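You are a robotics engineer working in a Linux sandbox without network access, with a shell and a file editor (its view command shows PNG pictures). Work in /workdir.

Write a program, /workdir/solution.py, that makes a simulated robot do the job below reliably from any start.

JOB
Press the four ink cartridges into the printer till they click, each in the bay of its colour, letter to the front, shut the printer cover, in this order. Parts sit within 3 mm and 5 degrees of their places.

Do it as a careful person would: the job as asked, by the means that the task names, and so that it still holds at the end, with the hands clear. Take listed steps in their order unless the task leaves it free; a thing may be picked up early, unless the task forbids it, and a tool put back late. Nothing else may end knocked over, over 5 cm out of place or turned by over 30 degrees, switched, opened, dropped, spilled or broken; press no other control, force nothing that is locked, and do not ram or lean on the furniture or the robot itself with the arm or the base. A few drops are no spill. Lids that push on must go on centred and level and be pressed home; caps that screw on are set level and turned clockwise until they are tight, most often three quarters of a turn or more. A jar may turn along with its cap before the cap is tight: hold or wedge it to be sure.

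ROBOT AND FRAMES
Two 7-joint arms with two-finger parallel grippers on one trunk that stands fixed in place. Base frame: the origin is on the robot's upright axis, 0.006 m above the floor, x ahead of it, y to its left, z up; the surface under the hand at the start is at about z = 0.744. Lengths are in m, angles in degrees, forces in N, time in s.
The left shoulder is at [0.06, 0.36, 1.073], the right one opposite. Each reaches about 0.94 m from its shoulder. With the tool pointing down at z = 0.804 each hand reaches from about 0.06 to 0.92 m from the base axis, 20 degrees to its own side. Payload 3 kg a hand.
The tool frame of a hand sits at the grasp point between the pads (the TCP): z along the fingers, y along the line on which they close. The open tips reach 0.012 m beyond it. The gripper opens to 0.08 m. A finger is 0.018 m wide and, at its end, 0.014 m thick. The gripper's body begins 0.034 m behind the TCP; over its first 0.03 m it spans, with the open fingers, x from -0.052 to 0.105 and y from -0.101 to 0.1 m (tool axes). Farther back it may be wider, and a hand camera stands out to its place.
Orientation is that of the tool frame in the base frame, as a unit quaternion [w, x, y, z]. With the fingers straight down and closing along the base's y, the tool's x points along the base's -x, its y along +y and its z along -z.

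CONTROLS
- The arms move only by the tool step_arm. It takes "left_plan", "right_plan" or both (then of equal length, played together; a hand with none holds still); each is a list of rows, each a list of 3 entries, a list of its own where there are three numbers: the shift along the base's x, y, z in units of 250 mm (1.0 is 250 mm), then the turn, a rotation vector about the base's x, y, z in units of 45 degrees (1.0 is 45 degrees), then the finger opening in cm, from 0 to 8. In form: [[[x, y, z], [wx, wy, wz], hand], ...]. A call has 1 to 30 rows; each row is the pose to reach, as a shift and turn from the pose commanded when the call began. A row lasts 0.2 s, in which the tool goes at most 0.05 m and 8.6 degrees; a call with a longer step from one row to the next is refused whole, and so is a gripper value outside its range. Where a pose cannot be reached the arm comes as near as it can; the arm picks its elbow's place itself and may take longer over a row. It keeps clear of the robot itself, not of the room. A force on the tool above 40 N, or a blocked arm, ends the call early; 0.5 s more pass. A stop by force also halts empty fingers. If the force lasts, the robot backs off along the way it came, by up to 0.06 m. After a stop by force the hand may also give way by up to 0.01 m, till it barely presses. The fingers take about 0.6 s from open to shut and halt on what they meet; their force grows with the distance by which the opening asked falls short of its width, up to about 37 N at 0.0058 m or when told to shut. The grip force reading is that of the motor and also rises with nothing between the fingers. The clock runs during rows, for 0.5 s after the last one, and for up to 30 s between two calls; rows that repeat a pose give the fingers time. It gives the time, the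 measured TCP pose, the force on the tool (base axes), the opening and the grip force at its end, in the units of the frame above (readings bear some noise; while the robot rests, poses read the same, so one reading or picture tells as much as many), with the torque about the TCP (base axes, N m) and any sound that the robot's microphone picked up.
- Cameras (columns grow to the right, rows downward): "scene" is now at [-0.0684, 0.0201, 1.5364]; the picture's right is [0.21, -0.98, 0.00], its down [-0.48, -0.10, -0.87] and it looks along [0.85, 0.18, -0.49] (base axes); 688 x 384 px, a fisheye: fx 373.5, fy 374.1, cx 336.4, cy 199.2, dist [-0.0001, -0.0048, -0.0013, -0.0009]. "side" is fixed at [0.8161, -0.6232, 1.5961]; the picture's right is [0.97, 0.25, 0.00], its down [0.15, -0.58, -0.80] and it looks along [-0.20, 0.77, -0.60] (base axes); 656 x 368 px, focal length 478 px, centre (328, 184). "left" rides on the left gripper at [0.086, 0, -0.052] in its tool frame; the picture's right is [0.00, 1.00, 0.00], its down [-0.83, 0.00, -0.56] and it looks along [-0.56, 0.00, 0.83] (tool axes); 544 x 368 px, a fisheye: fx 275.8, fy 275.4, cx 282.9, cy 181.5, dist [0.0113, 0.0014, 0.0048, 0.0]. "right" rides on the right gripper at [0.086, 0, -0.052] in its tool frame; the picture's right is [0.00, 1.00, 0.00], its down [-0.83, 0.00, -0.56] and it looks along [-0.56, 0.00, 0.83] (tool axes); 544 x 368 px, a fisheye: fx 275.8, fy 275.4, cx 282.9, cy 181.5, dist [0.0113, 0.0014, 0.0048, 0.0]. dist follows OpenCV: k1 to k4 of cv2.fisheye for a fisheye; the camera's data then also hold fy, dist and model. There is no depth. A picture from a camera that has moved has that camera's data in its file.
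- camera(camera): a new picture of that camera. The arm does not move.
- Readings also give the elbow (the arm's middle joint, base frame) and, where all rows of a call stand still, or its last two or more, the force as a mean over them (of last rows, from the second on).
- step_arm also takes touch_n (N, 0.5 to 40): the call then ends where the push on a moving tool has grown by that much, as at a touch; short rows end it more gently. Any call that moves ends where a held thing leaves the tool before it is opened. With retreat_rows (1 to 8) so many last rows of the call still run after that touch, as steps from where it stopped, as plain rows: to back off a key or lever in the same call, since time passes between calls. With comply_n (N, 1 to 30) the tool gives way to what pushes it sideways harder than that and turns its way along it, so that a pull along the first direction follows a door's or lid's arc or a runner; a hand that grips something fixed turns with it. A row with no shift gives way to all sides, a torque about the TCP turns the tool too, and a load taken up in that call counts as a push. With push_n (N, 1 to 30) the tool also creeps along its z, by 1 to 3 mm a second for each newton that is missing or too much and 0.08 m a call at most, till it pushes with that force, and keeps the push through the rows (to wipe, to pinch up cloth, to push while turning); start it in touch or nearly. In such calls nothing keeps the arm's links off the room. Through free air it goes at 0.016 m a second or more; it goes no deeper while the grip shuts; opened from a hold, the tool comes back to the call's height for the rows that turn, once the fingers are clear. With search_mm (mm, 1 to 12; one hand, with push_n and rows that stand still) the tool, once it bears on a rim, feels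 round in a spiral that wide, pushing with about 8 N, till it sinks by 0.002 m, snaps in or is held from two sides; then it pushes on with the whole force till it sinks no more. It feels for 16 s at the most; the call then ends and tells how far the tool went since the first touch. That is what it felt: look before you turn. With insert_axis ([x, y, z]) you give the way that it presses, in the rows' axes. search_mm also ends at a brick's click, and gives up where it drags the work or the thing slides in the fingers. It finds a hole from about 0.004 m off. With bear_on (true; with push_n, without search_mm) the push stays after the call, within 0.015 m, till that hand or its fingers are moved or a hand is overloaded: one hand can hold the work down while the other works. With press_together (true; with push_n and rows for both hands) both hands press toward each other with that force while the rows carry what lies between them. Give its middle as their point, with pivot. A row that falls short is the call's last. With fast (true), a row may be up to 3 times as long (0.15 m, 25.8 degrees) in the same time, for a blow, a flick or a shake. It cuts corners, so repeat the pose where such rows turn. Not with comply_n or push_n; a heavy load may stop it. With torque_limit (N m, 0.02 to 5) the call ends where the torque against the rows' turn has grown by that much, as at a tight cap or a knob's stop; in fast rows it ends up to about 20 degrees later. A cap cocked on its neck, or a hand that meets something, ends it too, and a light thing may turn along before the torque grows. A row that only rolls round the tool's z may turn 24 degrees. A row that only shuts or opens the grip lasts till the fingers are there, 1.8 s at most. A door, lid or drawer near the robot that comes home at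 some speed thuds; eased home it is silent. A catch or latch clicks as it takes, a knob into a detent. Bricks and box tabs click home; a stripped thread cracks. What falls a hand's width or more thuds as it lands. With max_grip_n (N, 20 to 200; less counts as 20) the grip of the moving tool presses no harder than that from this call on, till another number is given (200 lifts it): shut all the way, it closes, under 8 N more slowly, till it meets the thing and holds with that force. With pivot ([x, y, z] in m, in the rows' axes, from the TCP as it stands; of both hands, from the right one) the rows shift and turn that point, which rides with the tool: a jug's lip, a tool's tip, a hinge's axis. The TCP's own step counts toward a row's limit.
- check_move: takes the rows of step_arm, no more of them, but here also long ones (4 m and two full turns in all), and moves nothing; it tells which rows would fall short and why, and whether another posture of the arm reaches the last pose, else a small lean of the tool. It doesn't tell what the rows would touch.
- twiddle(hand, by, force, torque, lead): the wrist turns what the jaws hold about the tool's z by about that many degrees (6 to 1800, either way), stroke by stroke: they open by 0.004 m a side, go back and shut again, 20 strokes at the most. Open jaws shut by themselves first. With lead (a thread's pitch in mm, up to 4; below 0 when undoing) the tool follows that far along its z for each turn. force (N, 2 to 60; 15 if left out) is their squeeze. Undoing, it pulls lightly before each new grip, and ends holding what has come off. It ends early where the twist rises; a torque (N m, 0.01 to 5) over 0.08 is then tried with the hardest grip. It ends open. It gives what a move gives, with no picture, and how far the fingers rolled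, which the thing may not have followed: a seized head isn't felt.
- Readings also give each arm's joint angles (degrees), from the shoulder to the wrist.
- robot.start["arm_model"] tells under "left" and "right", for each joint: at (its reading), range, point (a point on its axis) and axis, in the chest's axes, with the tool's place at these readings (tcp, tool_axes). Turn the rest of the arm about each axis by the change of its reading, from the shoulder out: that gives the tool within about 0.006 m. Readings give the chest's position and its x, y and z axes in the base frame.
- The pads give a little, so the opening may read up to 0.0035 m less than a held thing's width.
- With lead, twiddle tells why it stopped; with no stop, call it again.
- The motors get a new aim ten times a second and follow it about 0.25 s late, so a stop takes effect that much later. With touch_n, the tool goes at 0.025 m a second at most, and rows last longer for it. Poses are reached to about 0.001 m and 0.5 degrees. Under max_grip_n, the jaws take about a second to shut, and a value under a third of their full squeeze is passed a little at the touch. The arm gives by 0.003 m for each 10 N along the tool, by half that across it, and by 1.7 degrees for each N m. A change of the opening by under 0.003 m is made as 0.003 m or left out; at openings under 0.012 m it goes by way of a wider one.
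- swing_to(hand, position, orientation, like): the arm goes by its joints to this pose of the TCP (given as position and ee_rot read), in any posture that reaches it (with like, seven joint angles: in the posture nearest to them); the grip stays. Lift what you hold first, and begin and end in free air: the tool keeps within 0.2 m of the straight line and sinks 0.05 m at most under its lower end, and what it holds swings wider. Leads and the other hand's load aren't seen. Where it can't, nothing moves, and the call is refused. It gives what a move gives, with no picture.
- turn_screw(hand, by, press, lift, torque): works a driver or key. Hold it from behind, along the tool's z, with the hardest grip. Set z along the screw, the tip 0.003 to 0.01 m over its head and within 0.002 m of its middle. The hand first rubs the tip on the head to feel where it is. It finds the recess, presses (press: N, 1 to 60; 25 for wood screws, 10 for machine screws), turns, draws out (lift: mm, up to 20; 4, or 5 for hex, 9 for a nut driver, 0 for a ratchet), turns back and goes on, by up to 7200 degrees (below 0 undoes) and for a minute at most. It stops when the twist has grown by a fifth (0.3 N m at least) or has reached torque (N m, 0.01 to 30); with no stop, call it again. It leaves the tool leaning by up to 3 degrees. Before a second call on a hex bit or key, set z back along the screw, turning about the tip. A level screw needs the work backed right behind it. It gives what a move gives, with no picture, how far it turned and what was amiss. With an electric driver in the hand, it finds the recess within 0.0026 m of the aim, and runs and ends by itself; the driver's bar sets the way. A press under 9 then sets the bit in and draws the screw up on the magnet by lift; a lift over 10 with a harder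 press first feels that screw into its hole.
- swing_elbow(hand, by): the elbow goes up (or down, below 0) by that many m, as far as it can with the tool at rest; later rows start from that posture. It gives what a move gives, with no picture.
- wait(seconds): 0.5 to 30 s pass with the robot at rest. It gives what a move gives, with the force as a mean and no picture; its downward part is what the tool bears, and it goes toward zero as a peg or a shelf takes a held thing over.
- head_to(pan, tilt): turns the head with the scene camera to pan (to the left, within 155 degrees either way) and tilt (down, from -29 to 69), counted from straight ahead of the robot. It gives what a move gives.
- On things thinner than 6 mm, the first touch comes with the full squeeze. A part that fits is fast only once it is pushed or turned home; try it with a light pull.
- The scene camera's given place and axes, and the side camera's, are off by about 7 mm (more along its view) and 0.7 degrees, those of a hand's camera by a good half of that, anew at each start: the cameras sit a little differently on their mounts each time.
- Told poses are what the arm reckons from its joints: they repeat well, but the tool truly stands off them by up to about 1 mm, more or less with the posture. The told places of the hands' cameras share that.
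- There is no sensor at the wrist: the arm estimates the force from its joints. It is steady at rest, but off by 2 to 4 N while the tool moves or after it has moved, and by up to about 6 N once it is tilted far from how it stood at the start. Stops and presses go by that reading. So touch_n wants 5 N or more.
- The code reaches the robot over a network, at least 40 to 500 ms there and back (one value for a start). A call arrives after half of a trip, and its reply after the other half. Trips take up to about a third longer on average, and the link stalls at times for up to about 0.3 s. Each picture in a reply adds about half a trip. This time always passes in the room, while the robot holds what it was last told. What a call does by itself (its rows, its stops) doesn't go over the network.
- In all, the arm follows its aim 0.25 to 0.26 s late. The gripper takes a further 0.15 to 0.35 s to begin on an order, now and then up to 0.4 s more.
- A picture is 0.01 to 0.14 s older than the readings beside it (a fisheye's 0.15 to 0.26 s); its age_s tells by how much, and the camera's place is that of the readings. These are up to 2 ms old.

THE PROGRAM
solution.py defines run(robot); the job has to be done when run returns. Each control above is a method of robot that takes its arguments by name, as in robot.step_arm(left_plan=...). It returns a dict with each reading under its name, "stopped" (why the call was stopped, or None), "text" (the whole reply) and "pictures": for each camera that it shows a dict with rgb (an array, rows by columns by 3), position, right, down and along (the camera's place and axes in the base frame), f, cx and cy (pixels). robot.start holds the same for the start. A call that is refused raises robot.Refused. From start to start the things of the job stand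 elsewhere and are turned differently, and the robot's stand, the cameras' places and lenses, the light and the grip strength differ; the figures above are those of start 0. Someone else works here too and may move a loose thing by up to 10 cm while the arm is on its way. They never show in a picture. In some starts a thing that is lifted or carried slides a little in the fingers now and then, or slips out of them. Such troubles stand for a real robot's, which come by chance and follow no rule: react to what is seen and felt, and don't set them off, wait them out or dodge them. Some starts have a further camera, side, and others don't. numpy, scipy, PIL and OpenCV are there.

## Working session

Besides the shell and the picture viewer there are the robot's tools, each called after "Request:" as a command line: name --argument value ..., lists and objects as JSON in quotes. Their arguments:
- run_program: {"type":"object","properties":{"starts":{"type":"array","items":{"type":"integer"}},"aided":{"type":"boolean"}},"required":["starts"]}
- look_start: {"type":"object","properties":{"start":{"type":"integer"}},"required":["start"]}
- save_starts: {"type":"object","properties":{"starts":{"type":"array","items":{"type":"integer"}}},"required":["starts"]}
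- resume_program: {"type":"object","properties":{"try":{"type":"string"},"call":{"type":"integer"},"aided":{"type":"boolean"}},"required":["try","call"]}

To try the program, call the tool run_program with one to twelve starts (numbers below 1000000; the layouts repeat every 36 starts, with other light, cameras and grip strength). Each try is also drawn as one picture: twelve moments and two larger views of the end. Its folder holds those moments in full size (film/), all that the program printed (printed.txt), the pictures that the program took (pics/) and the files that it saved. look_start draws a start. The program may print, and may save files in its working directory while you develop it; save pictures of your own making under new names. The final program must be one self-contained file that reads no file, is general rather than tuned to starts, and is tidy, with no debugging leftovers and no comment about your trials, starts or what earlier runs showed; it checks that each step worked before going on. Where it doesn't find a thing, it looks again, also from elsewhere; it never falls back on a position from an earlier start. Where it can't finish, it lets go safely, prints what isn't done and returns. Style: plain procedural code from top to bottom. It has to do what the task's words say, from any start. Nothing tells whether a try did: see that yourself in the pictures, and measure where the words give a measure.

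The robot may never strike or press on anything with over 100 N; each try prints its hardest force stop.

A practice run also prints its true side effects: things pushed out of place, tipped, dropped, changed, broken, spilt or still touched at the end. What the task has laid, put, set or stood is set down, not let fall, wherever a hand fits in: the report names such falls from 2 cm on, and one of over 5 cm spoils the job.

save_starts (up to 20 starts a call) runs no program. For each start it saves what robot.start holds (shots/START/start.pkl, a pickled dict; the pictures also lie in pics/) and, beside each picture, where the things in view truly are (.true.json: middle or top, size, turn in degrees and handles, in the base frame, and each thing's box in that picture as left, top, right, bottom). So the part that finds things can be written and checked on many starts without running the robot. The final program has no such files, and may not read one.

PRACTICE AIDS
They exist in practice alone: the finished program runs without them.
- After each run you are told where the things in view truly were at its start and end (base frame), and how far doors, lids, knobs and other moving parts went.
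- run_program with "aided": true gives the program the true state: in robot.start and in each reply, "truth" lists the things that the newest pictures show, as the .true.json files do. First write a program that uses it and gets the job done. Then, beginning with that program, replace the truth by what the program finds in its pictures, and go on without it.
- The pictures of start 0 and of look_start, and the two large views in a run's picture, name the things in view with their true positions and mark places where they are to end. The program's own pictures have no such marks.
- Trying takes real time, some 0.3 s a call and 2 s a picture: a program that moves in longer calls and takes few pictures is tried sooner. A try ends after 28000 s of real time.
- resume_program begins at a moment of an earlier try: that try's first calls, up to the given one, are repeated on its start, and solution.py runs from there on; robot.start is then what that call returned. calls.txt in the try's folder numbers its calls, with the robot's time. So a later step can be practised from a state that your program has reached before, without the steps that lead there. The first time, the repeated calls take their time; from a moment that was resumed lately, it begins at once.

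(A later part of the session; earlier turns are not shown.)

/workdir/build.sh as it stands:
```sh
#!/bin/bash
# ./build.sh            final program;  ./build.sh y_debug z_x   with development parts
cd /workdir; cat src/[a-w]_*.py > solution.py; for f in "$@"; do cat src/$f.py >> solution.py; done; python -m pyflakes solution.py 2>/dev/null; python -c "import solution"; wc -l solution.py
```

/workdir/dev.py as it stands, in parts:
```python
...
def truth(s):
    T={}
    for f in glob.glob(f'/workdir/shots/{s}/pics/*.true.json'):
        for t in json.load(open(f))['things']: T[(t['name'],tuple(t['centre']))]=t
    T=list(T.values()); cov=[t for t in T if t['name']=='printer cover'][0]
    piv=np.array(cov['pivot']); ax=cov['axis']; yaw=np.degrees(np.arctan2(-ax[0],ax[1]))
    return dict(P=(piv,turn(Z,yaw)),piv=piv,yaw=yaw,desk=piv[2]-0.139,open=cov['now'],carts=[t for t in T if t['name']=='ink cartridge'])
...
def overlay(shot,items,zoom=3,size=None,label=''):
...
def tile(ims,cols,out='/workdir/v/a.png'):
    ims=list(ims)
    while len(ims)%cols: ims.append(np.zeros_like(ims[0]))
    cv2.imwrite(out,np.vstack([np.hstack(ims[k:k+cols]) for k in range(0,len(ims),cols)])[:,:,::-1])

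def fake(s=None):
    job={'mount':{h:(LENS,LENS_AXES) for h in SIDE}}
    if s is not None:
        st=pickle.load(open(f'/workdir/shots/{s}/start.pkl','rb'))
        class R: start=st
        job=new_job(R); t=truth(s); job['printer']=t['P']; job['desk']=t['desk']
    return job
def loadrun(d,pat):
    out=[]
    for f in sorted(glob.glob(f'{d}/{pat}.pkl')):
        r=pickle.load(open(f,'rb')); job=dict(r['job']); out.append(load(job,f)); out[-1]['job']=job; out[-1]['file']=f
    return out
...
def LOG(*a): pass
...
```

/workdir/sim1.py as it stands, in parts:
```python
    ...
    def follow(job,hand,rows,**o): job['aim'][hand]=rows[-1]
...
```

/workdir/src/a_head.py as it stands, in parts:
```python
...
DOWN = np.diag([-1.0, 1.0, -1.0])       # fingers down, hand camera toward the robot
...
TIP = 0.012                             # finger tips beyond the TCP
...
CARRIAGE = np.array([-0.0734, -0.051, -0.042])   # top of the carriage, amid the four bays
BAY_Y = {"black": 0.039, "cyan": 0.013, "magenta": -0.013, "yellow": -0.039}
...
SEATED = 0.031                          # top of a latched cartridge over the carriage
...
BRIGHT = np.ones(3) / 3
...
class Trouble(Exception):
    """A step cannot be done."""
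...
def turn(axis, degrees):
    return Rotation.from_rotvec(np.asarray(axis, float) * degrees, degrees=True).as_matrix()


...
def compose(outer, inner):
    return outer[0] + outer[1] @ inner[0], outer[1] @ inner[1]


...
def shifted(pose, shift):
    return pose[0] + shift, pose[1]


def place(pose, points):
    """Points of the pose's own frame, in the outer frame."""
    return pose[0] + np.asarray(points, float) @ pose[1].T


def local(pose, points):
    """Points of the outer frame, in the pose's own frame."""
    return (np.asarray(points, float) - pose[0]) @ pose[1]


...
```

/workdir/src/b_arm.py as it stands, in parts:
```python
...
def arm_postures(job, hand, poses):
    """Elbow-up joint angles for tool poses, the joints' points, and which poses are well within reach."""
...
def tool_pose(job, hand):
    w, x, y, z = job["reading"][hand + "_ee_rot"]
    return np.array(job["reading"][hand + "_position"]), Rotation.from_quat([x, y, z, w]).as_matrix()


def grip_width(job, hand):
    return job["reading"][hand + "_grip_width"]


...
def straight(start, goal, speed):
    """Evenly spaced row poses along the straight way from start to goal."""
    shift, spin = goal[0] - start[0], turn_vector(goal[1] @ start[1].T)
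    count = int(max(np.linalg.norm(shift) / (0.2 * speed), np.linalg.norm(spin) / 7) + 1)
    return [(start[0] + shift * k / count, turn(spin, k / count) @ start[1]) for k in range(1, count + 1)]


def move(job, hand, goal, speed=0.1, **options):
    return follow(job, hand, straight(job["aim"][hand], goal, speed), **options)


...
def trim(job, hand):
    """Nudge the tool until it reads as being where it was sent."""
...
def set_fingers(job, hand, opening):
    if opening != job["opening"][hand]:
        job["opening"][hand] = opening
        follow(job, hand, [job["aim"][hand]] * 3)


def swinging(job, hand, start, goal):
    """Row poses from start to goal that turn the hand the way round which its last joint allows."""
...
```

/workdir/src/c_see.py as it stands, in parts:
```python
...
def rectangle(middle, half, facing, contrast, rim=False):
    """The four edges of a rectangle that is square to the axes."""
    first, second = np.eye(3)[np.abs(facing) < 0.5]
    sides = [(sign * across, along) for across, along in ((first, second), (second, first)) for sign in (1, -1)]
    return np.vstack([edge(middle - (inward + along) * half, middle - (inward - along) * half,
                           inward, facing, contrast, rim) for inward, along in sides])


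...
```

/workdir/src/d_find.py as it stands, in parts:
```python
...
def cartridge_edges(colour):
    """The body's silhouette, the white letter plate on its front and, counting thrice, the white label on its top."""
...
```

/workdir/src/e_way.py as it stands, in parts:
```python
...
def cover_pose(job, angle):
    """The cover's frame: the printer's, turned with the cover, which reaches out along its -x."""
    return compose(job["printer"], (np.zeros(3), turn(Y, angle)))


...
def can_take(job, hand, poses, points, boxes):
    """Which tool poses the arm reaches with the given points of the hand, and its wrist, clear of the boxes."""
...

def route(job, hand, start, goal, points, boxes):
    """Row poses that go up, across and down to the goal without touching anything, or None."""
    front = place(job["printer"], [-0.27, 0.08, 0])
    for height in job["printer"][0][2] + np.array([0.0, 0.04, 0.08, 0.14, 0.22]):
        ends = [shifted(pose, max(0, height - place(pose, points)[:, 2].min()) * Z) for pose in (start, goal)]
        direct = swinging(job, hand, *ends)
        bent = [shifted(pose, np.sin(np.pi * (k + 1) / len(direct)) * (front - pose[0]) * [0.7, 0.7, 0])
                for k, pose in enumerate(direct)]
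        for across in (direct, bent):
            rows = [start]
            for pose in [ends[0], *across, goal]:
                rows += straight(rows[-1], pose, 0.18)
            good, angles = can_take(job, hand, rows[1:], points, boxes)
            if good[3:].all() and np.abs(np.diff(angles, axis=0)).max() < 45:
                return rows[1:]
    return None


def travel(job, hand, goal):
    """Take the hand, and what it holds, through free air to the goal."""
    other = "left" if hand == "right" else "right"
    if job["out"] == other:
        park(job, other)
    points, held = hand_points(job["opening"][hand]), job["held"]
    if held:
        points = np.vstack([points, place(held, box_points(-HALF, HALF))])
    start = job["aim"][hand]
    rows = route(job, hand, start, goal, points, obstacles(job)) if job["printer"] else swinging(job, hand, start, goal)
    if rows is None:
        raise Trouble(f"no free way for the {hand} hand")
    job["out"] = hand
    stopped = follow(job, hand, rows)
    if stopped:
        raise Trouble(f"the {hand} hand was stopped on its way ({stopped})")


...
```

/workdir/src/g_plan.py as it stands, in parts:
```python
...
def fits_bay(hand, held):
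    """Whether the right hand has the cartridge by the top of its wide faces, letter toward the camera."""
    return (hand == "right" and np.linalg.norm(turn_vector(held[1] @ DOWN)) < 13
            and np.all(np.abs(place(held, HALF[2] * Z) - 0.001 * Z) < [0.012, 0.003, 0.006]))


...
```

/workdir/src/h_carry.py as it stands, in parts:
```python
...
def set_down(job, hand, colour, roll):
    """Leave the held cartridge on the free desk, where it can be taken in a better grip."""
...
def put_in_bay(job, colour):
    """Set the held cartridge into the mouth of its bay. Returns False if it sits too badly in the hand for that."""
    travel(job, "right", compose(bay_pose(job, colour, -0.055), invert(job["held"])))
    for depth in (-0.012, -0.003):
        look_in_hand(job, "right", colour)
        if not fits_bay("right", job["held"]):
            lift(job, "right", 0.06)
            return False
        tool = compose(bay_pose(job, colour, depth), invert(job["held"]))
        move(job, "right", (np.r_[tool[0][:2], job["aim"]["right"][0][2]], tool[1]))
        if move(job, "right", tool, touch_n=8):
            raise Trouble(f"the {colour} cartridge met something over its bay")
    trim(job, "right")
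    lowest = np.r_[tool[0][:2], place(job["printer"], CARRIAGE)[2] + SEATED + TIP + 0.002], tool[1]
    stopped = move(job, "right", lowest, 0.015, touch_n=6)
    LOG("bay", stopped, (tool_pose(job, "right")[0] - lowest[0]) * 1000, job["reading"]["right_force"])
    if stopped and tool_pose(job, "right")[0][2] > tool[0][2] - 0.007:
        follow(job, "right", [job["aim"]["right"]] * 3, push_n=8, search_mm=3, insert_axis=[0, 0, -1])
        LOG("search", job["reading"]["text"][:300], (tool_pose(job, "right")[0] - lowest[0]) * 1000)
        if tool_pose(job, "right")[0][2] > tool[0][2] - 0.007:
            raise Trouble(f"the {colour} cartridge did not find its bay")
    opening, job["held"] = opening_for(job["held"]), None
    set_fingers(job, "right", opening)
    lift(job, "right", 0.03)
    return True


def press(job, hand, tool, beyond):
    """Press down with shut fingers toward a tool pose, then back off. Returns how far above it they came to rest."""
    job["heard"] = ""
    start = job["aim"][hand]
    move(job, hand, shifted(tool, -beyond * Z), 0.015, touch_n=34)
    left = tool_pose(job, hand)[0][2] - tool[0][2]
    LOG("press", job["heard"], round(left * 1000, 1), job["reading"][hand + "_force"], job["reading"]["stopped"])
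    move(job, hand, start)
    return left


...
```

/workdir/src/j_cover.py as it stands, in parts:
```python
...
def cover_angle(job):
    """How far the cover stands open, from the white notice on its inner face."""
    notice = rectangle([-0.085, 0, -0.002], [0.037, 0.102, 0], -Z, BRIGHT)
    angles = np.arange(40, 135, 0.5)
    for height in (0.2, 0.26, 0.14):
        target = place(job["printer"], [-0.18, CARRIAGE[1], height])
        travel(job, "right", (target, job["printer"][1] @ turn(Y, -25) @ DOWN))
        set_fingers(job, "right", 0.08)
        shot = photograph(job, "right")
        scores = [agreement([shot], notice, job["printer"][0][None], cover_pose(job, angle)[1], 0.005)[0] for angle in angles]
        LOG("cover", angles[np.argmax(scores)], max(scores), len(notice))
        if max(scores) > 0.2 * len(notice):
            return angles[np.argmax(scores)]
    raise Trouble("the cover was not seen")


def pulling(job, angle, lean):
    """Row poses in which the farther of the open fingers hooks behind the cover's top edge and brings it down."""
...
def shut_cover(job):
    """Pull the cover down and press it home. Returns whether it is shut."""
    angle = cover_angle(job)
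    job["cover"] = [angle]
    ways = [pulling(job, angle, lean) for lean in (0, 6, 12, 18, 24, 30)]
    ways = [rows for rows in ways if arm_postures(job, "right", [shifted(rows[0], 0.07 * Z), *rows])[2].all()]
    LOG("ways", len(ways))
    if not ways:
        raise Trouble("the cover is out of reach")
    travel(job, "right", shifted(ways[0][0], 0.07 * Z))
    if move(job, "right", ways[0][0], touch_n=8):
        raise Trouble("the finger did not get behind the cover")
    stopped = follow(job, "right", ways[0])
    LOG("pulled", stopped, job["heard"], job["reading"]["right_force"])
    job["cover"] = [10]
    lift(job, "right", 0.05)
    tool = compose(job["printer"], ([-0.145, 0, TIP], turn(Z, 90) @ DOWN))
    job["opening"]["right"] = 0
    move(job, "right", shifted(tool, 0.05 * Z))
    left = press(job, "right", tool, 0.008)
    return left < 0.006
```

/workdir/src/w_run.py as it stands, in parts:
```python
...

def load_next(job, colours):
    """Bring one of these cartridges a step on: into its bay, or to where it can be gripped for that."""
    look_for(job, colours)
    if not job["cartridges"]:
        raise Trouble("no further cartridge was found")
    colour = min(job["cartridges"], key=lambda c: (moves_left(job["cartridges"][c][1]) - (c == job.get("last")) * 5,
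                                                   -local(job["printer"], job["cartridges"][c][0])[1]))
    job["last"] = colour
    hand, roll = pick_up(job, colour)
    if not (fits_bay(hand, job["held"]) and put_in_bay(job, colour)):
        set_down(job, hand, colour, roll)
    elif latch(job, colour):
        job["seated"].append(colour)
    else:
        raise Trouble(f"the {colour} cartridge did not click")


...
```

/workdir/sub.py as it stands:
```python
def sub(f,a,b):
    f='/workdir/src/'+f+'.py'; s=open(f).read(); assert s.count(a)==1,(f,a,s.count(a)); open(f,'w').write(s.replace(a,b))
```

View /workdir/runs/009_start1/film.png

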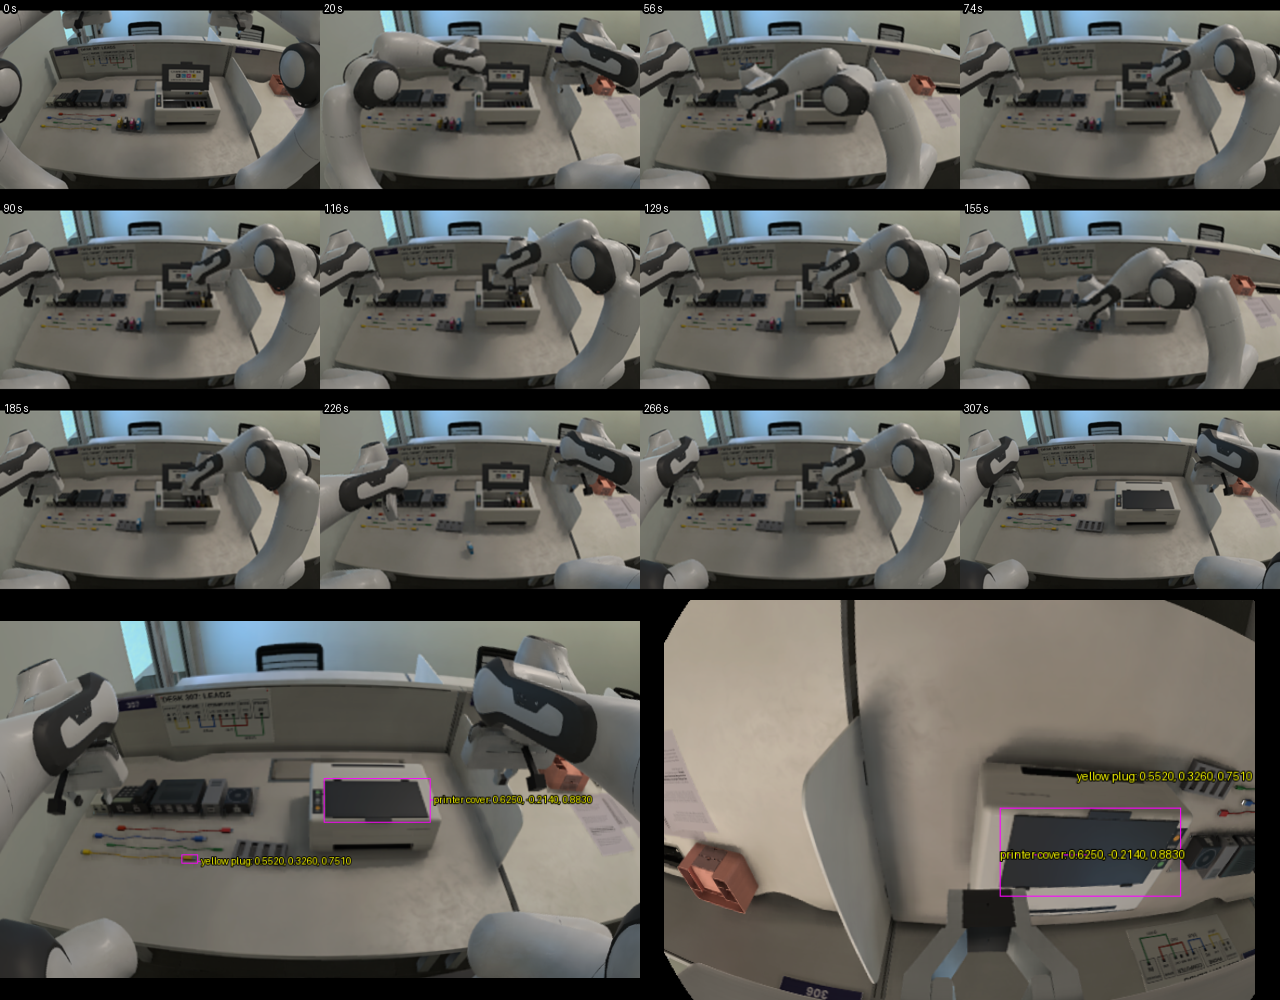

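View /workdir/runs/009_start20/film.png

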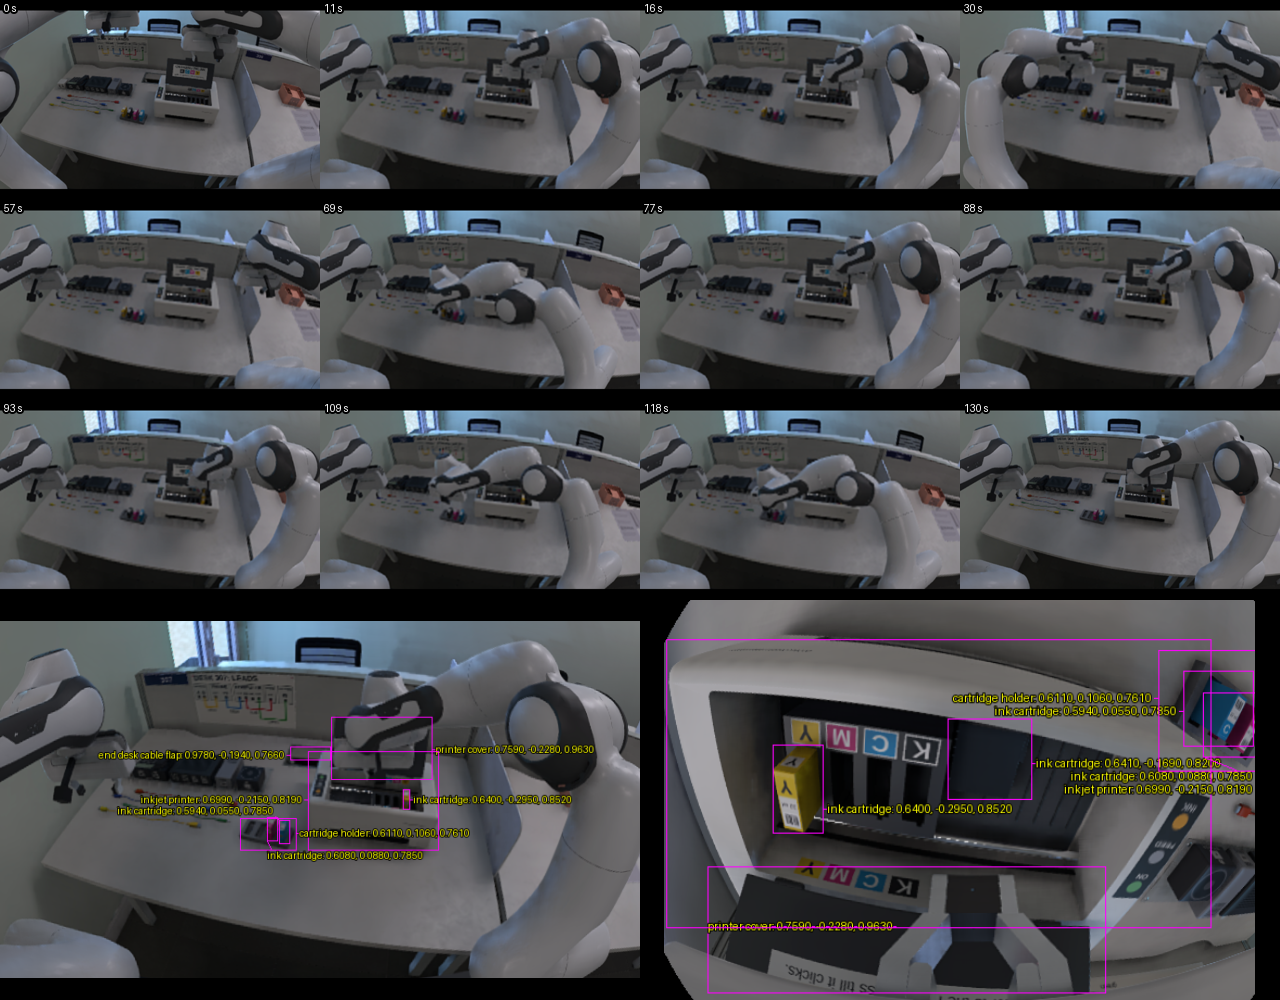

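```bash
cd /workdir && python - <<'E'
from dev import *
L=loadrun('runs/009_start1','*_cover_angle'); s=L[0]; job=s['job']
notice = rectangle([-0.085, 0, -0.002], [0.037, 0.102, 0], -Z, BRIGHT)
a=overlay(s,[(cover_pose(job,116.8),notice)],1.5)
b=overlay(loadrun('runs/009_start1','01_*')[0],[],1.5)
c=overlay(loadrun('runs/009_start1','00_*')[0],[],1.5)
s=loadrun('runs/009_start1','09_*')[0]
d=overlay(s,[(s['job']['cartridges']['black'],cartridge_edges('black'))],1.5)
tile([a,b,c,d],2)
E
```

```text
(no output)
```

View /workdir/v/a.png

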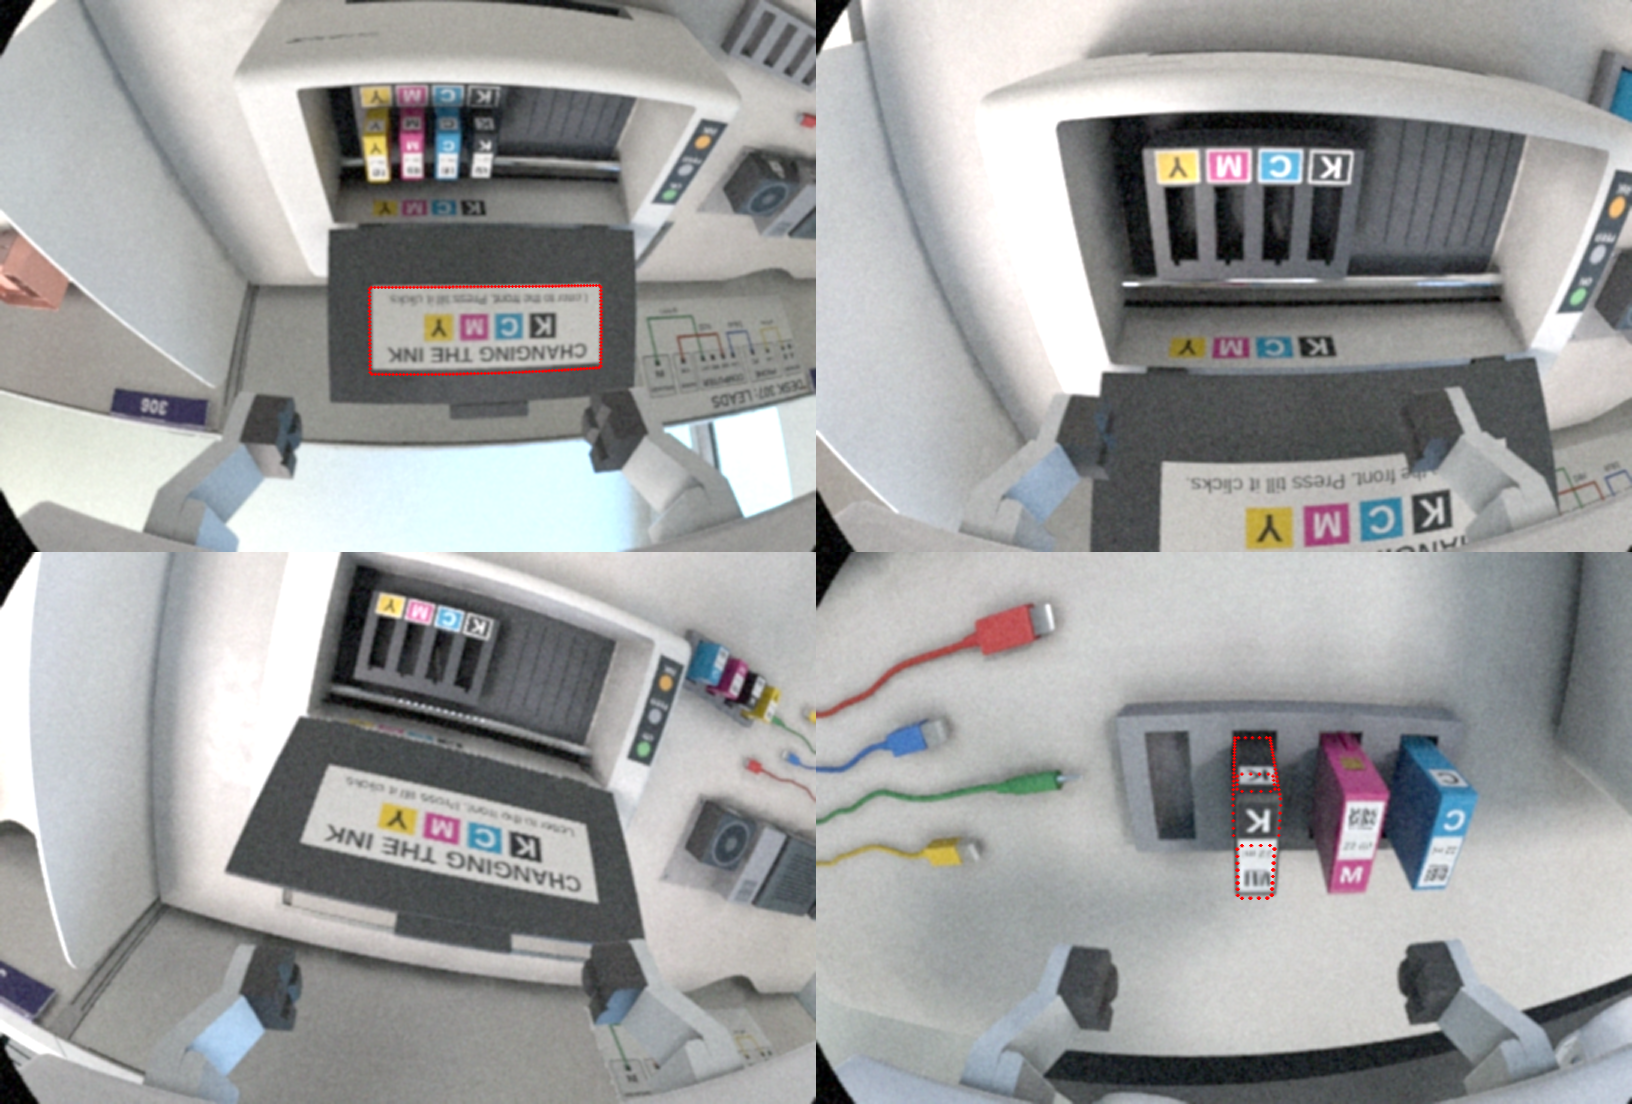

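```bash
cd /workdir
python - <<'E'
from sub import sub
s=open('src/e_way.py').read()
a=s.index('def route('); b=s.index('def travel(')
s=s[:a]+'''def round_the_front(job, poses):
    """The same way, bent so that it leads along the printer's front instead of across its top."""
    first, last = local(job["printer"], [poses[0][0], poses[-1][0]])
    corners = place(job["printer"], [first, np.minimum(first, [-0.33, 9, 9]), np.minimum(last, [-0.33, 9, 9]), last])
    return [(np.array([(1 - t) ** 3, 3 * t * (1 - t) ** 2, 3 * t ** 2 * (1 - t), t ** 3]) @ corners, axes)
            for t, (_, axes) in zip(np.linspace(0, 1, len(poses)), poses)]


def route(job, hand, start, goal, points, boxes):
    """Row poses that go up, across and down to the goal without touching anything, or None."""
    for bent, height in itertools.product((bool(job["held"]), not job["held"]), (0.008, 0.04, 0.08, 0.14, 0.22, -0.055)):
        ends = [shifted(pose, max(0, job["printer"][0][2] + height - place(pose, points)[:, 2].min()) * Z)
                for pose in (start, goal)]
        across = [ends[0], *swinging(job, hand, *ends)]
        rows = [start]
        for pose in [*(round_the_front(job, across) if bent else across), goal]:
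            rows += straight(rows[-1], pose, 0.2)
        good, angles = can_take(job, hand, rows[1:], points, boxes)
        if good[2:].all() and np.abs(np.diff(angles, axis=0)).max() < 45:
            return rows[1:]
    return None


'''+s[b:]
open('src/e_way.py','w').write(s)
s=open('src/h_carry.py').read()
a=s.index('def press(')
s=s[:a]+'''def press(job, tool):
    """Press down with the right hand, ever more firmly, on what is home at this tool pose. Returns whether it is."""
    start = job["aim"]["right"]
    for beyond in (0.008, 0.013, 0.017):
        stopped = move(job, "right", shifted(tool, -beyond * Z), 0.015, touch_n=34)
        height = tool_pose(job, "right")[0][2] - tool[0][2]
        clicked = "snap" in job["heard"] or "click" in job["heard"]
        LOG("press", job["heard"], round(height * 1000, 1), job["reading"]["right_force"])
        if clicked or stopped:
            break
    move(job, "right", start)
    return -0.004 < height < (0.004 if clicked else 0.001)


def latch(job, colour):
    """Press a cartridge that stands in its bay until it clicks."""
    tool = compose(job["printer"], (CARRIAGE + [0, BAY_Y[colour], SEATED + TIP], DOWN))
    move(job, "right", shifted(tool, 0.03 * Z))
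    set_fingers(job, "right", 0)
    if not press(job, tool):
        raise Trouble(f"the {colour} cartridge did not click into its bay")
    job["seated"].append(colour)
'''
open('src/h_carry.py','w').write(s)
sub('h_carry','''    trim(job, "right")
''','''    trim(job, "right")
    job["heard"] = ""
''')
sub('j_cover','''    notice = rectangle([-0.085, 0, -0.002], [0.037, 0.102, 0], -Z, BRIGHT)''','''    notice = rectangle([-0.084, 0, -0.002], [0.036, 0.102, 0], -Z, BRIGHT)''')
sub('j_cover','''    for height in (0.2, 0.26, 0.14):
        target = place(job["printer"], [-0.18, CARRIAGE[1], height])
        travel(job, "right", (target, job["printer"][1] @ turn(Y, -25) @ DOWN))
''','''    for x, lean in ((-0.08, 8), (-0.16, 15), (-0.24, 25)):
        travel(job, "right", compose(job["printer"], ([x, CARRIAGE[1], 0.21], turn(Y, -lean) @ DOWN)))
''')
sub('j_cover','''    stopped = follow(job, "right", ways[0])''','''    job["heard"] = ""
    stopped = follow(job, "right", ways[0])''')
sub('j_cover','''    left = press(job, "right", tool, 0.008)
    return left < 0.006''','''    return press(job, tool)''')
sub('w_run','''    if not (fits_bay(hand, job["held"]) and put_in_bay(job, colour)):
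        set_down(job, hand, colour, roll)
    elif latch(job, colour):
        job["seated"].append(colour)
    else:
        raise Trouble(f"the {colour} cartridge did not click")
''','''    if fits_bay(hand, job["held"]) and put_in_bay(job, colour):
        latch(job, colour)
    else:
        set_down(job, hand, colour, roll)


def recover(job):
    hand = job["out"]
    if job["held"] and grip_width(job, hand) > 0.008:
        LOG("still held", grip_width(job, hand))
        set_down(job, hand, job["last"], 0)
    job["held"], job["cartridges"] = None, {}
''')
sub('w_run','''            load_next(job, colours)
''','''            try:
                load_next(job, colours)
            except Trouble as trouble:
                print(str(trouble)[:110])
                LOG(trouble)
                job["troubles"] = job.get("troubles", 0) + 1
                if job["troubles"] > 2:
                    raise
                recover(job)
''')
E
./build.sh y_debug; export OMP_NUM_THREADS=1; python sim1.py $(seq 0 17) > v/l1.txt 2>&1 & python sim1.py $(seq 18 35) > v/l2.txt 2>&1; wait; cat v/l1.txt v/l2.txt | grep -E "^(21) |!!|rror"
python - <<'E'
from dev import *
for s in range(36):
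    job=fake(s); t=truth(s)
    a=[int(arm_postures(job,'right',[compose(job["printer"], ([x, CARRIAGE[1], 0.21], turn(Y, -lean) @ DOWN))])[2][0]) for x, lean in ((-0.08, 8), (-0.16, 15), (-0.24, 25))]
    w=[l for l in (0,6,12,18,24,30,36) if arm_postures(job, "right", [shifted(pulling(job,t['open'],l)[0], 0.07 * Z), *pulling(job,t['open'],l)])[2].all()]
    if not all(a) or not w or w[0]: print(s,a,w[:1],end='; ')
E
```

```text
1049 solution.py
21 | y Ry+0 | b Ry+0 | c Lx+0 Ry+0 | m Rx+0t Ry+0 6
0 [1, 1, 1] [18]; 2 [1, 1, 1] [6]; 8 [1, 1, 1] [6]; 9 [1, 1, 1] [6]; 10 [1, 1, 1] [6]; 11 [1, 1, 1] [6]; 13 [1, 1, 1] [12]; 14 [1, 1, 1] [18]; 18 [1, 1, 1] [12]; 22 [1, 1, 1] [6]; 23 [1, 1, 1] [12]; 25 [1, 1, 1] [12]; 30 [1, 1, 1] [12]; 32 [1, 1, 1] [18]; 34 [1, 1, 1] [30]; 35 [1, 1, 1] [12]; 
```

Request:
run_program --starts '[0,5,7,10,14,16,21,34]'

```text
start 0: the program ran to its end; ended at 351 s after 187 calls; force stops 1, the hardest at 40 N; side effects: none; picture: runs/010_start0/film.png
truly, at the start (base frame, m): ink cartridge middle [0.61, 0.169, 0.777], turned 110.0 degrees; ink cartridge middle [0.635, 0.102, 0.777], turned 110.0 degrees; ink cartridge middle [0.625, 0.137, 0.777], turned -70.0 degrees; ink cartridge middle [0.6, 0.204, 0.777], turned -70.0 degrees; printer cover middle [0.853, -0.111, 0.956], turned to 112.1 degrees (shut 0.0, open 125.0)
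truly, at the end (base frame, m): ink cartridge middle [0.755, -0.131, 0.844], turned -86.0 degrees; ink cartridge middle [0.757, -0.157, 0.844], turned -86.0 degrees; ink cartridge middle [0.759, -0.183, 0.844], turned -86.0 degrees; ink cartridge middle [0.761, -0.209, 0.844], turned -85.0 degrees; printer cover middle [0.748, -0.119, 0.881], turned to -0.0 degrees (shut 0.0, open 125.0); yellow plug middle [0.595, 0.403, 0.75], turned -176.0 degrees
truly, parts that move: printer cover turns from 0 (shut) to 125 (open) degrees: 112.1 at the start, -0 to 112.6 on the way, -0 at the end; end desk cable flap turns from 0 (shut) to 95 (open) degrees: -0 at the start, -0 to -0 on the way, -0 at the end
True

start 5: the program ran to its end; ended at 187 s after 74 calls; force stops 0; side effects: none; picture: runs/010_start5/film.png
truly, at the start (base frame, m): ink cartridge middle [0.589, -0.066, 0.791], turned 98.0 degrees; ink cartridge middle [0.599, -0.137, 0.791], turned 98.0 degrees; ink cartridge middle [0.597, -0.101, 0.791], turned -82.0 degrees; ink cartridge middle [0.575, 0.022, 0.766], turned 162.0 degrees; printer cover middle [0.775, -0.345, 0.973], turned to 106.1 degrees (shut 0.0, open 125.0)
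truly, at the end (base frame, m): ink cartridge middle [0.523, -0.106, 0.766], turned -110.0 degrees; ink cartridge middle [0.599, -0.137, 0.791], turned 98.0 degrees; ink cartridge middle [0.597, -0.101, 0.791], turned -82.0 degrees; ink cartridge middle [0.575, 0.022, 0.766], turned 162.0 degrees; printer cover middle [0.775, -0.345, 0.973], turned to 106.1 degrees (shut 0.0, open 125.0); cartridge holder middle [0.593, -0.083, 0.767], turned -82.0 degrees; green plug middle [0.555, 0.081, 0.763], turned -174.0 degrees; red plug middle [0.633, 0.082, 0.763], turned -174.0 degrees; yellow plug middle [0.509, 0.162, 0.765], turned -174.0 degrees; blue plug middle [0.587, 0.156, 0.765], turned -174.0 degrees; inkjet printer middle [0.725, -0.35, 0.826], turned -84.0 degrees
truly, parts that move: printer cover turns from 0 (shut) to 125 (open) degrees: 106.1 at the start, 106.1 to 106.1 on the way, 106.1 at the end; end desk cable flap turns from 0 (shut) to 95 (open) degrees: 17.7 at the start, 17.7 to 17.7 on the way, 17.7 at the end
the black cartridge is no longer where it was seen
no hand can take the black cartridge where it is
the fingers did not get hold of the black cartridge
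the fingers did not get hold of the black cartridge

start 7: the program crashed; ended at 177 s after 74 calls; force stops 0; side effects: none; picture: runs/010_start7/film.png
truly, at the start (base frame, m): ink cartridge middle [0.675, 0.064, 0.787], turned 82.0 degrees; ink cartridge middle [0.665, -0.008, 0.787], turned 82.0 degrees; ink cartridge middle [0.673, 0.028, 0.787], turned -98.0 degrees; ink cartridge middle [0.772, 0.018, 0.762], turned 17.0 degrees; printer cover middle [0.81, -0.262, 0.966], turned to 112.8 degrees (shut 0.0, open 125.0)
truly, at the end (base frame, m): ink cartridge middle [0.707, -0.256, 0.865], turned -100.0 degrees; ink cartridge middle [0.665, -0.008, 0.787], turned 82.0 degrees; ink cartridge middle [0.673, 0.028, 0.787], turned -98.0 degrees; ink cartridge middle [0.772, 0.018, 0.762], turned 17.0 degrees; printer cover middle [0.81, -0.262, 0.966], turned to 112.9 degrees (shut 0.0, open 125.0); red plug middle [0.783, 0.189, 0.759], turned 170.0 degrees; green plug middle [0.709, 0.209, 0.759], turned 170.0 degrees; blue plug middle [0.759, 0.272, 0.76], turned 170.0 degrees; cartridge holder middle [0.674, 0.046, 0.763], turned -98.0 degrees; yellow plug middle [0.687, 0.3, 0.76], turned 170.0 degrees; inkjet printer middle [0.753, -0.252, 0.822], turned -100.0 degrees; end desk cable flap middle [1.028, -0.221, 0.755], turned to -0.0 degrees (shut 0.0, open 95.0)
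truly, parts that move: printer cover turns from 0 (shut) to 125 (open) degrees: 112.8 at the start, 112.8 to 112.9 on the way, 112.9 at the end; end desk cable flap turns from 0 (shut) to 95 (open) degrees: -0 at the start, -0 to -0 on the way, -0 at the end
the black cartridge did not click into its bay
the black cartridge is no longer where it was seen
Traceback (most recent call last):
  File "solution.py", line 1016, in run
    load_next(job, colours)
    ~~~~~~~~~^^^^^^^^^^^^^^
  File "solution.py", line 992, in load_next
    hand, roll = pick_up(job, colour)
                 ~~~~~~~^^^^^^^^^^^^^
  File "solution.py", line 838, in pick_up
    follow(job, hand, [shifted(tool, HOVER * Z)] * 4)
    ~~~~~~^^^^^^^^^^^^^^^^^^^^^^^^^^^^^^^^^^^^^^^^^^^
  File "solution.py", line 177, in follow
    note(job, job["robot"].step_arm(**{hand + "_plan": rows}, **options))
              ~~~~~~~~~~~~~~~~~~~~~^^^^^^^^^^^^^^^^^^^^^^^^^^^^^^^^^^^^^
Refused: row 1 steps farther than a row can; nothing moved

start 10: the program ran to its end; ended at 371 s after 196 calls; force stops 1, the hardest at 40 N; side effects: ink blue is still touched; picture: runs/010_start10/film.png
truly, at the start (base frame, m): ink cartridge middle [0.801, 0.141, 0.78], turned 48.0 degrees; ink cartridge middle [0.753, 0.087, 0.78], turned 48.0 degrees; ink cartridge middle [0.779, 0.112, 0.78], turned -132.0 degrees; ink cartridge middle [0.827, 0.166, 0.78], turned -132.0 degrees; printer cover middle [0.835, -0.169, 0.955], turned to 120.0 degrees (shut 0.0, open 125.0)
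truly, at the end (base frame, m): ink cartridge middle [0.726, -0.163, 0.847], turned -99.0 degrees; ink cartridge middle [0.443, -0.126, 0.794], turned -87.0 degrees; ink cartridge middle [0.718, -0.214, 0.848], turned -99.0 degrees; ink cartridge middle [0.714, -0.24, 0.847], turned -99.0 degrees; printer cover middle [0.836, -0.169, 0.955], turned to 120.6 degrees (shut 0.0, open 125.0); inkjet printer middle [0.769, -0.158, 0.815], turned -99.0 degrees; cartridge holder middle [0.79, 0.126, 0.756], turned -132.0 degrees
truly, parts that move: printer cover turns from 0 (shut) to 125 (open) degrees: 120 at the start, 120 to 120.6 on the way, 120.6 at the end; end desk cable flap turns from 0 (shut) to 95 (open) degrees: -0 at the start, -0 to -0 on the way, -0 at the end
the magenta cartridge is no longer where it was seen
the cyan cartridge is not seen in the hand
the cyan cartridge is not seen in the hand

start 14: the program ran to its end; ended at 240 s after 120 calls; force stops 0; side effects: ink pink is still touched; picture: runs/010_start14/film.png
truly, at the start (base frame, m): ink cartridge middle [0.62, 0.236, 0.777], turned 100.0 degrees; ink cartridge middle [0.632, 0.165, 0.777], turned 100.0 degrees; ink cartridge middle [0.629, 0.201, 0.777], turned -80.0 degrees; ink cartridge middle [0.475, 0.294, 0.752], turned -176.0 degrees; printer cover middle [0.822, -0.038, 0.949], turned to 124.3 degrees (shut 0.0, open 125.0)
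truly, at the end (base frame, m): ink cartridge middle [0.712, -0.069, 0.844], turned -80.0 degrees; ink cartridge middle [0.632, 0.165, 0.777], turned 100.0 degrees; ink cartridge middle [0.408, -0.004, 0.792], turned 54.0 degrees; ink cartridge middle [0.475, 0.294, 0.752], turned -176.0 degrees; printer cover middle [0.822, -0.038, 0.949], turned to 124.5 degrees (shut 0.0, open 125.0); cartridge holder middle [0.625, 0.219, 0.753], turned -80.0 degrees; inkjet printer middle [0.751, -0.05, 0.812], turned -80.0 degrees; green plug middle [0.553, 0.369, 0.749], turned -170.0 degrees; yellow plug middle [0.502, 0.447, 0.75], turned -170.0 degrees; red plug middle [0.631, 0.375, 0.749], turned -170.0 degrees; blue plug middle [0.58, 0.445, 0.75], turned -170.0 degrees
truly, parts that move: printer cover turns from 0 (shut) to 125 (open) degrees: 124.3 at the start, 124.3 to 124.5 on the way, 124.5 at the end; end desk cable flap turns from 0 (shut) to 95 (open) degrees: -0 at the start, -0 to -0 on the way, -0 at the end
the right hand was stopped on its way (stopped in row 14 (right hand): the held thing left the tool; the comma
the magenta cartridge is not seen in the hand
the magenta cartridge is not seen in the hand

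start 16: the program ran to its end; ended at 342 s after 166 calls; force stops 0; side effects: none; picture: runs/010_start16/film.png
truly, at the start (base frame, m): ink cartridge middle [0.791, 0.019, 0.759], turned 164.0 degrees; ink cartridge middle [0.564, -0.011, 0.784], turned 60.0 degrees; ink cartridge middle [0.584, 0.019, 0.784], turned -120.0 degrees; ink cartridge middle [0.62, 0.081, 0.784], turned -120.0 degrees; printer cover middle [0.799, -0.276, 0.962], turned to 115.9 degrees (shut 0.0, open 125.0)
truly, at the end (base frame, m): ink cartridge middle [0.885, -0.008, 0.759], turned 164.0 degrees; ink cartridge middle [0.693, -0.305, 0.852], turned -95.0 degrees; ink cartridge middle [0.691, -0.331, 0.852], turned -95.0 degrees; ink cartridge middle [0.689, -0.357, 0.851], turned -95.0 degrees; printer cover middle [0.8, -0.276, 0.961], turned to 116.3 degrees (shut 0.0, open 125.0); cartridge holder middle [0.592, 0.035, 0.76], turned -120.0 degrees; green plug middle [0.652, 0.185, 0.756], turned 175.0 degrees; red plug middle [0.729, 0.171, 0.756], turned 175.0 degrees; yellow plug middle [0.623, 0.273, 0.757], turned 175.0 degrees; blue plug middle [0.697, 0.252, 0.757], turned 175.0 degrees; inkjet printer middle [0.737, -0.271, 0.819], turned -95.0 degrees
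truly, parts that move: printer cover turns from 0 (shut) to 125 (open) degrees: 115.9 at the start, 115.9 to 116.3 on the way, 116.3 at the end; end desk cable flap turns from 0 (shut) to 95 (open) degrees: 15.3 at the start, 15.3 to 15.3 on the way, 15.3 at the end
the fingers did not get hold of the black cartridge
the fingers did not get hold of the black cartridge
the black cartridge is no longer where it was seen
the black cartridge is no longer where it was seen

start 21: the program ran to its end; ended at 302 s after 155 calls; force stops 0; side effects: ink pink is still touched; picture: runs/010_start21/film.png
truly, at the start (base frame, m): ink cartridge middle [0.664, 0.068, 0.776], turned 94.0 degrees; ink cartridge middle [0.668, -0.003, 0.776], turned 94.0 degrees; ink cartridge middle [0.801, -0.048, 0.771], turned 53.0 degrees; ink cartridge middle [0.664, 0.105, 0.776], turned -86.0 degrees; printer cover middle [0.758, -0.284, 0.955], turned to 111.5 degrees (shut 0.0, open 125.0)
truly, at the end (base frame, m): ink cartridge middle [0.66, -0.273, 0.843], turned -103.0 degrees; ink cartridge middle [0.654, -0.298, 0.843], turned -103.0 degrees; ink cartridge middle [0.468, -0.028, 0.789], turned -96.0 degrees; ink cartridge middle [0.642, -0.349, 0.843], turned -103.0 degrees; printer cover middle [0.758, -0.284, 0.955], turned to 111.8 degrees (shut 0.0, open 125.0); cartridge holder middle [0.666, 0.05, 0.752], turned -86.0 degrees; green plug middle [0.685, 0.192, 0.748], turned 167.0 degrees; inkjet printer middle [0.703, -0.271, 0.81], turned -103.0 degrees; red plug middle [0.758, 0.168, 0.748], turned 167.0 degrees; yellow plug middle [0.668, 0.284, 0.749], turned 167.0 degrees; blue plug middle [0.739, 0.252, 0.749], turned 167.0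 degrees
truly, parts that move: printer cover turns from 0 (shut) to 125 (open) degrees: 111.5 at the start, 111.5 to 111.8 on the way, 111.8 at the end; end desk cable flap turns from 0 (shut) to 95 (open) degrees: -0 at the start, -0 to -0 on the way, -0 at the end
the magenta cartridge is not seen in the hand
the magenta cartridge is not seen in the hand

start 34: the program ran to its end; ended at 365 s after 163 calls; force stops 0; side effects: none; picture: runs/010_start34/film.png
truly, at the start (base frame, m): ink cartridge middle [0.666, 0.041, 0.775], turned 130.0 degrees; ink cartridge middle [0.713, -0.014, 0.775], turned 130.0 degrees; ink cartridge middle [0.692, 0.015, 0.775], turned -50.0 degrees; ink cartridge middle [0.601, 0.114, 0.75], turned 124.0 degrees; printer cover middle [0.885, -0.232, 0.95], turned to 120.0 degrees (shut 0.0, open 125.0)
truly, at the end (base frame, m): ink cartridge middle [0.781, -0.267, 0.843], turned -78.0 degrees; ink cartridge middle [0.476, -0.064, 0.75], turned -119.0 degrees; ink cartridge middle [0.792, -0.318, 0.843], turned -78.0 degrees; ink cartridge middle [0.601, 0.114, 0.75], turned 124.0 degrees; printer cover middle [0.885, -0.232, 0.95], turned to 120.4 degrees (shut 0.0, open 125.0); cartridge holder middle [0.679, 0.028, 0.751], turned -50.0 degrees; green plug middle [0.605, 0.165, 0.748], turned -168.0 degrees; yellow plug middle [0.551, 0.241, 0.749], turned -168.0 degrees; red plug middle [0.682, 0.174, 0.747], turned -168.0 degrees; blue plug middle [0.628, 0.242, 0.749], turned -168.0 degrees; inkjet printer middle [0.819, -0.246, 0.81], turned -78.0 degrees
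truly, parts that move: printer cover turns from 0 (shut) to 125 (open) degrees: 120 at the start, 120 to 120.4 on the way, 120.4 at the end; end desk cable flap turns from 0 (shut) to 95 (open) degrees: -0 at the start, -0 to -0 on the way, -0 at the end
the left hand was stopped on its way (stopped in row 22 (left hand): the held thing left the tool; the command
the right hand was stopped on its way (stopped in row 5 (right hand): the held thing left the tool; the comman
the cyan cartridge is no longer where it was seen
the cyan cartridge is no longer where it was seen
```

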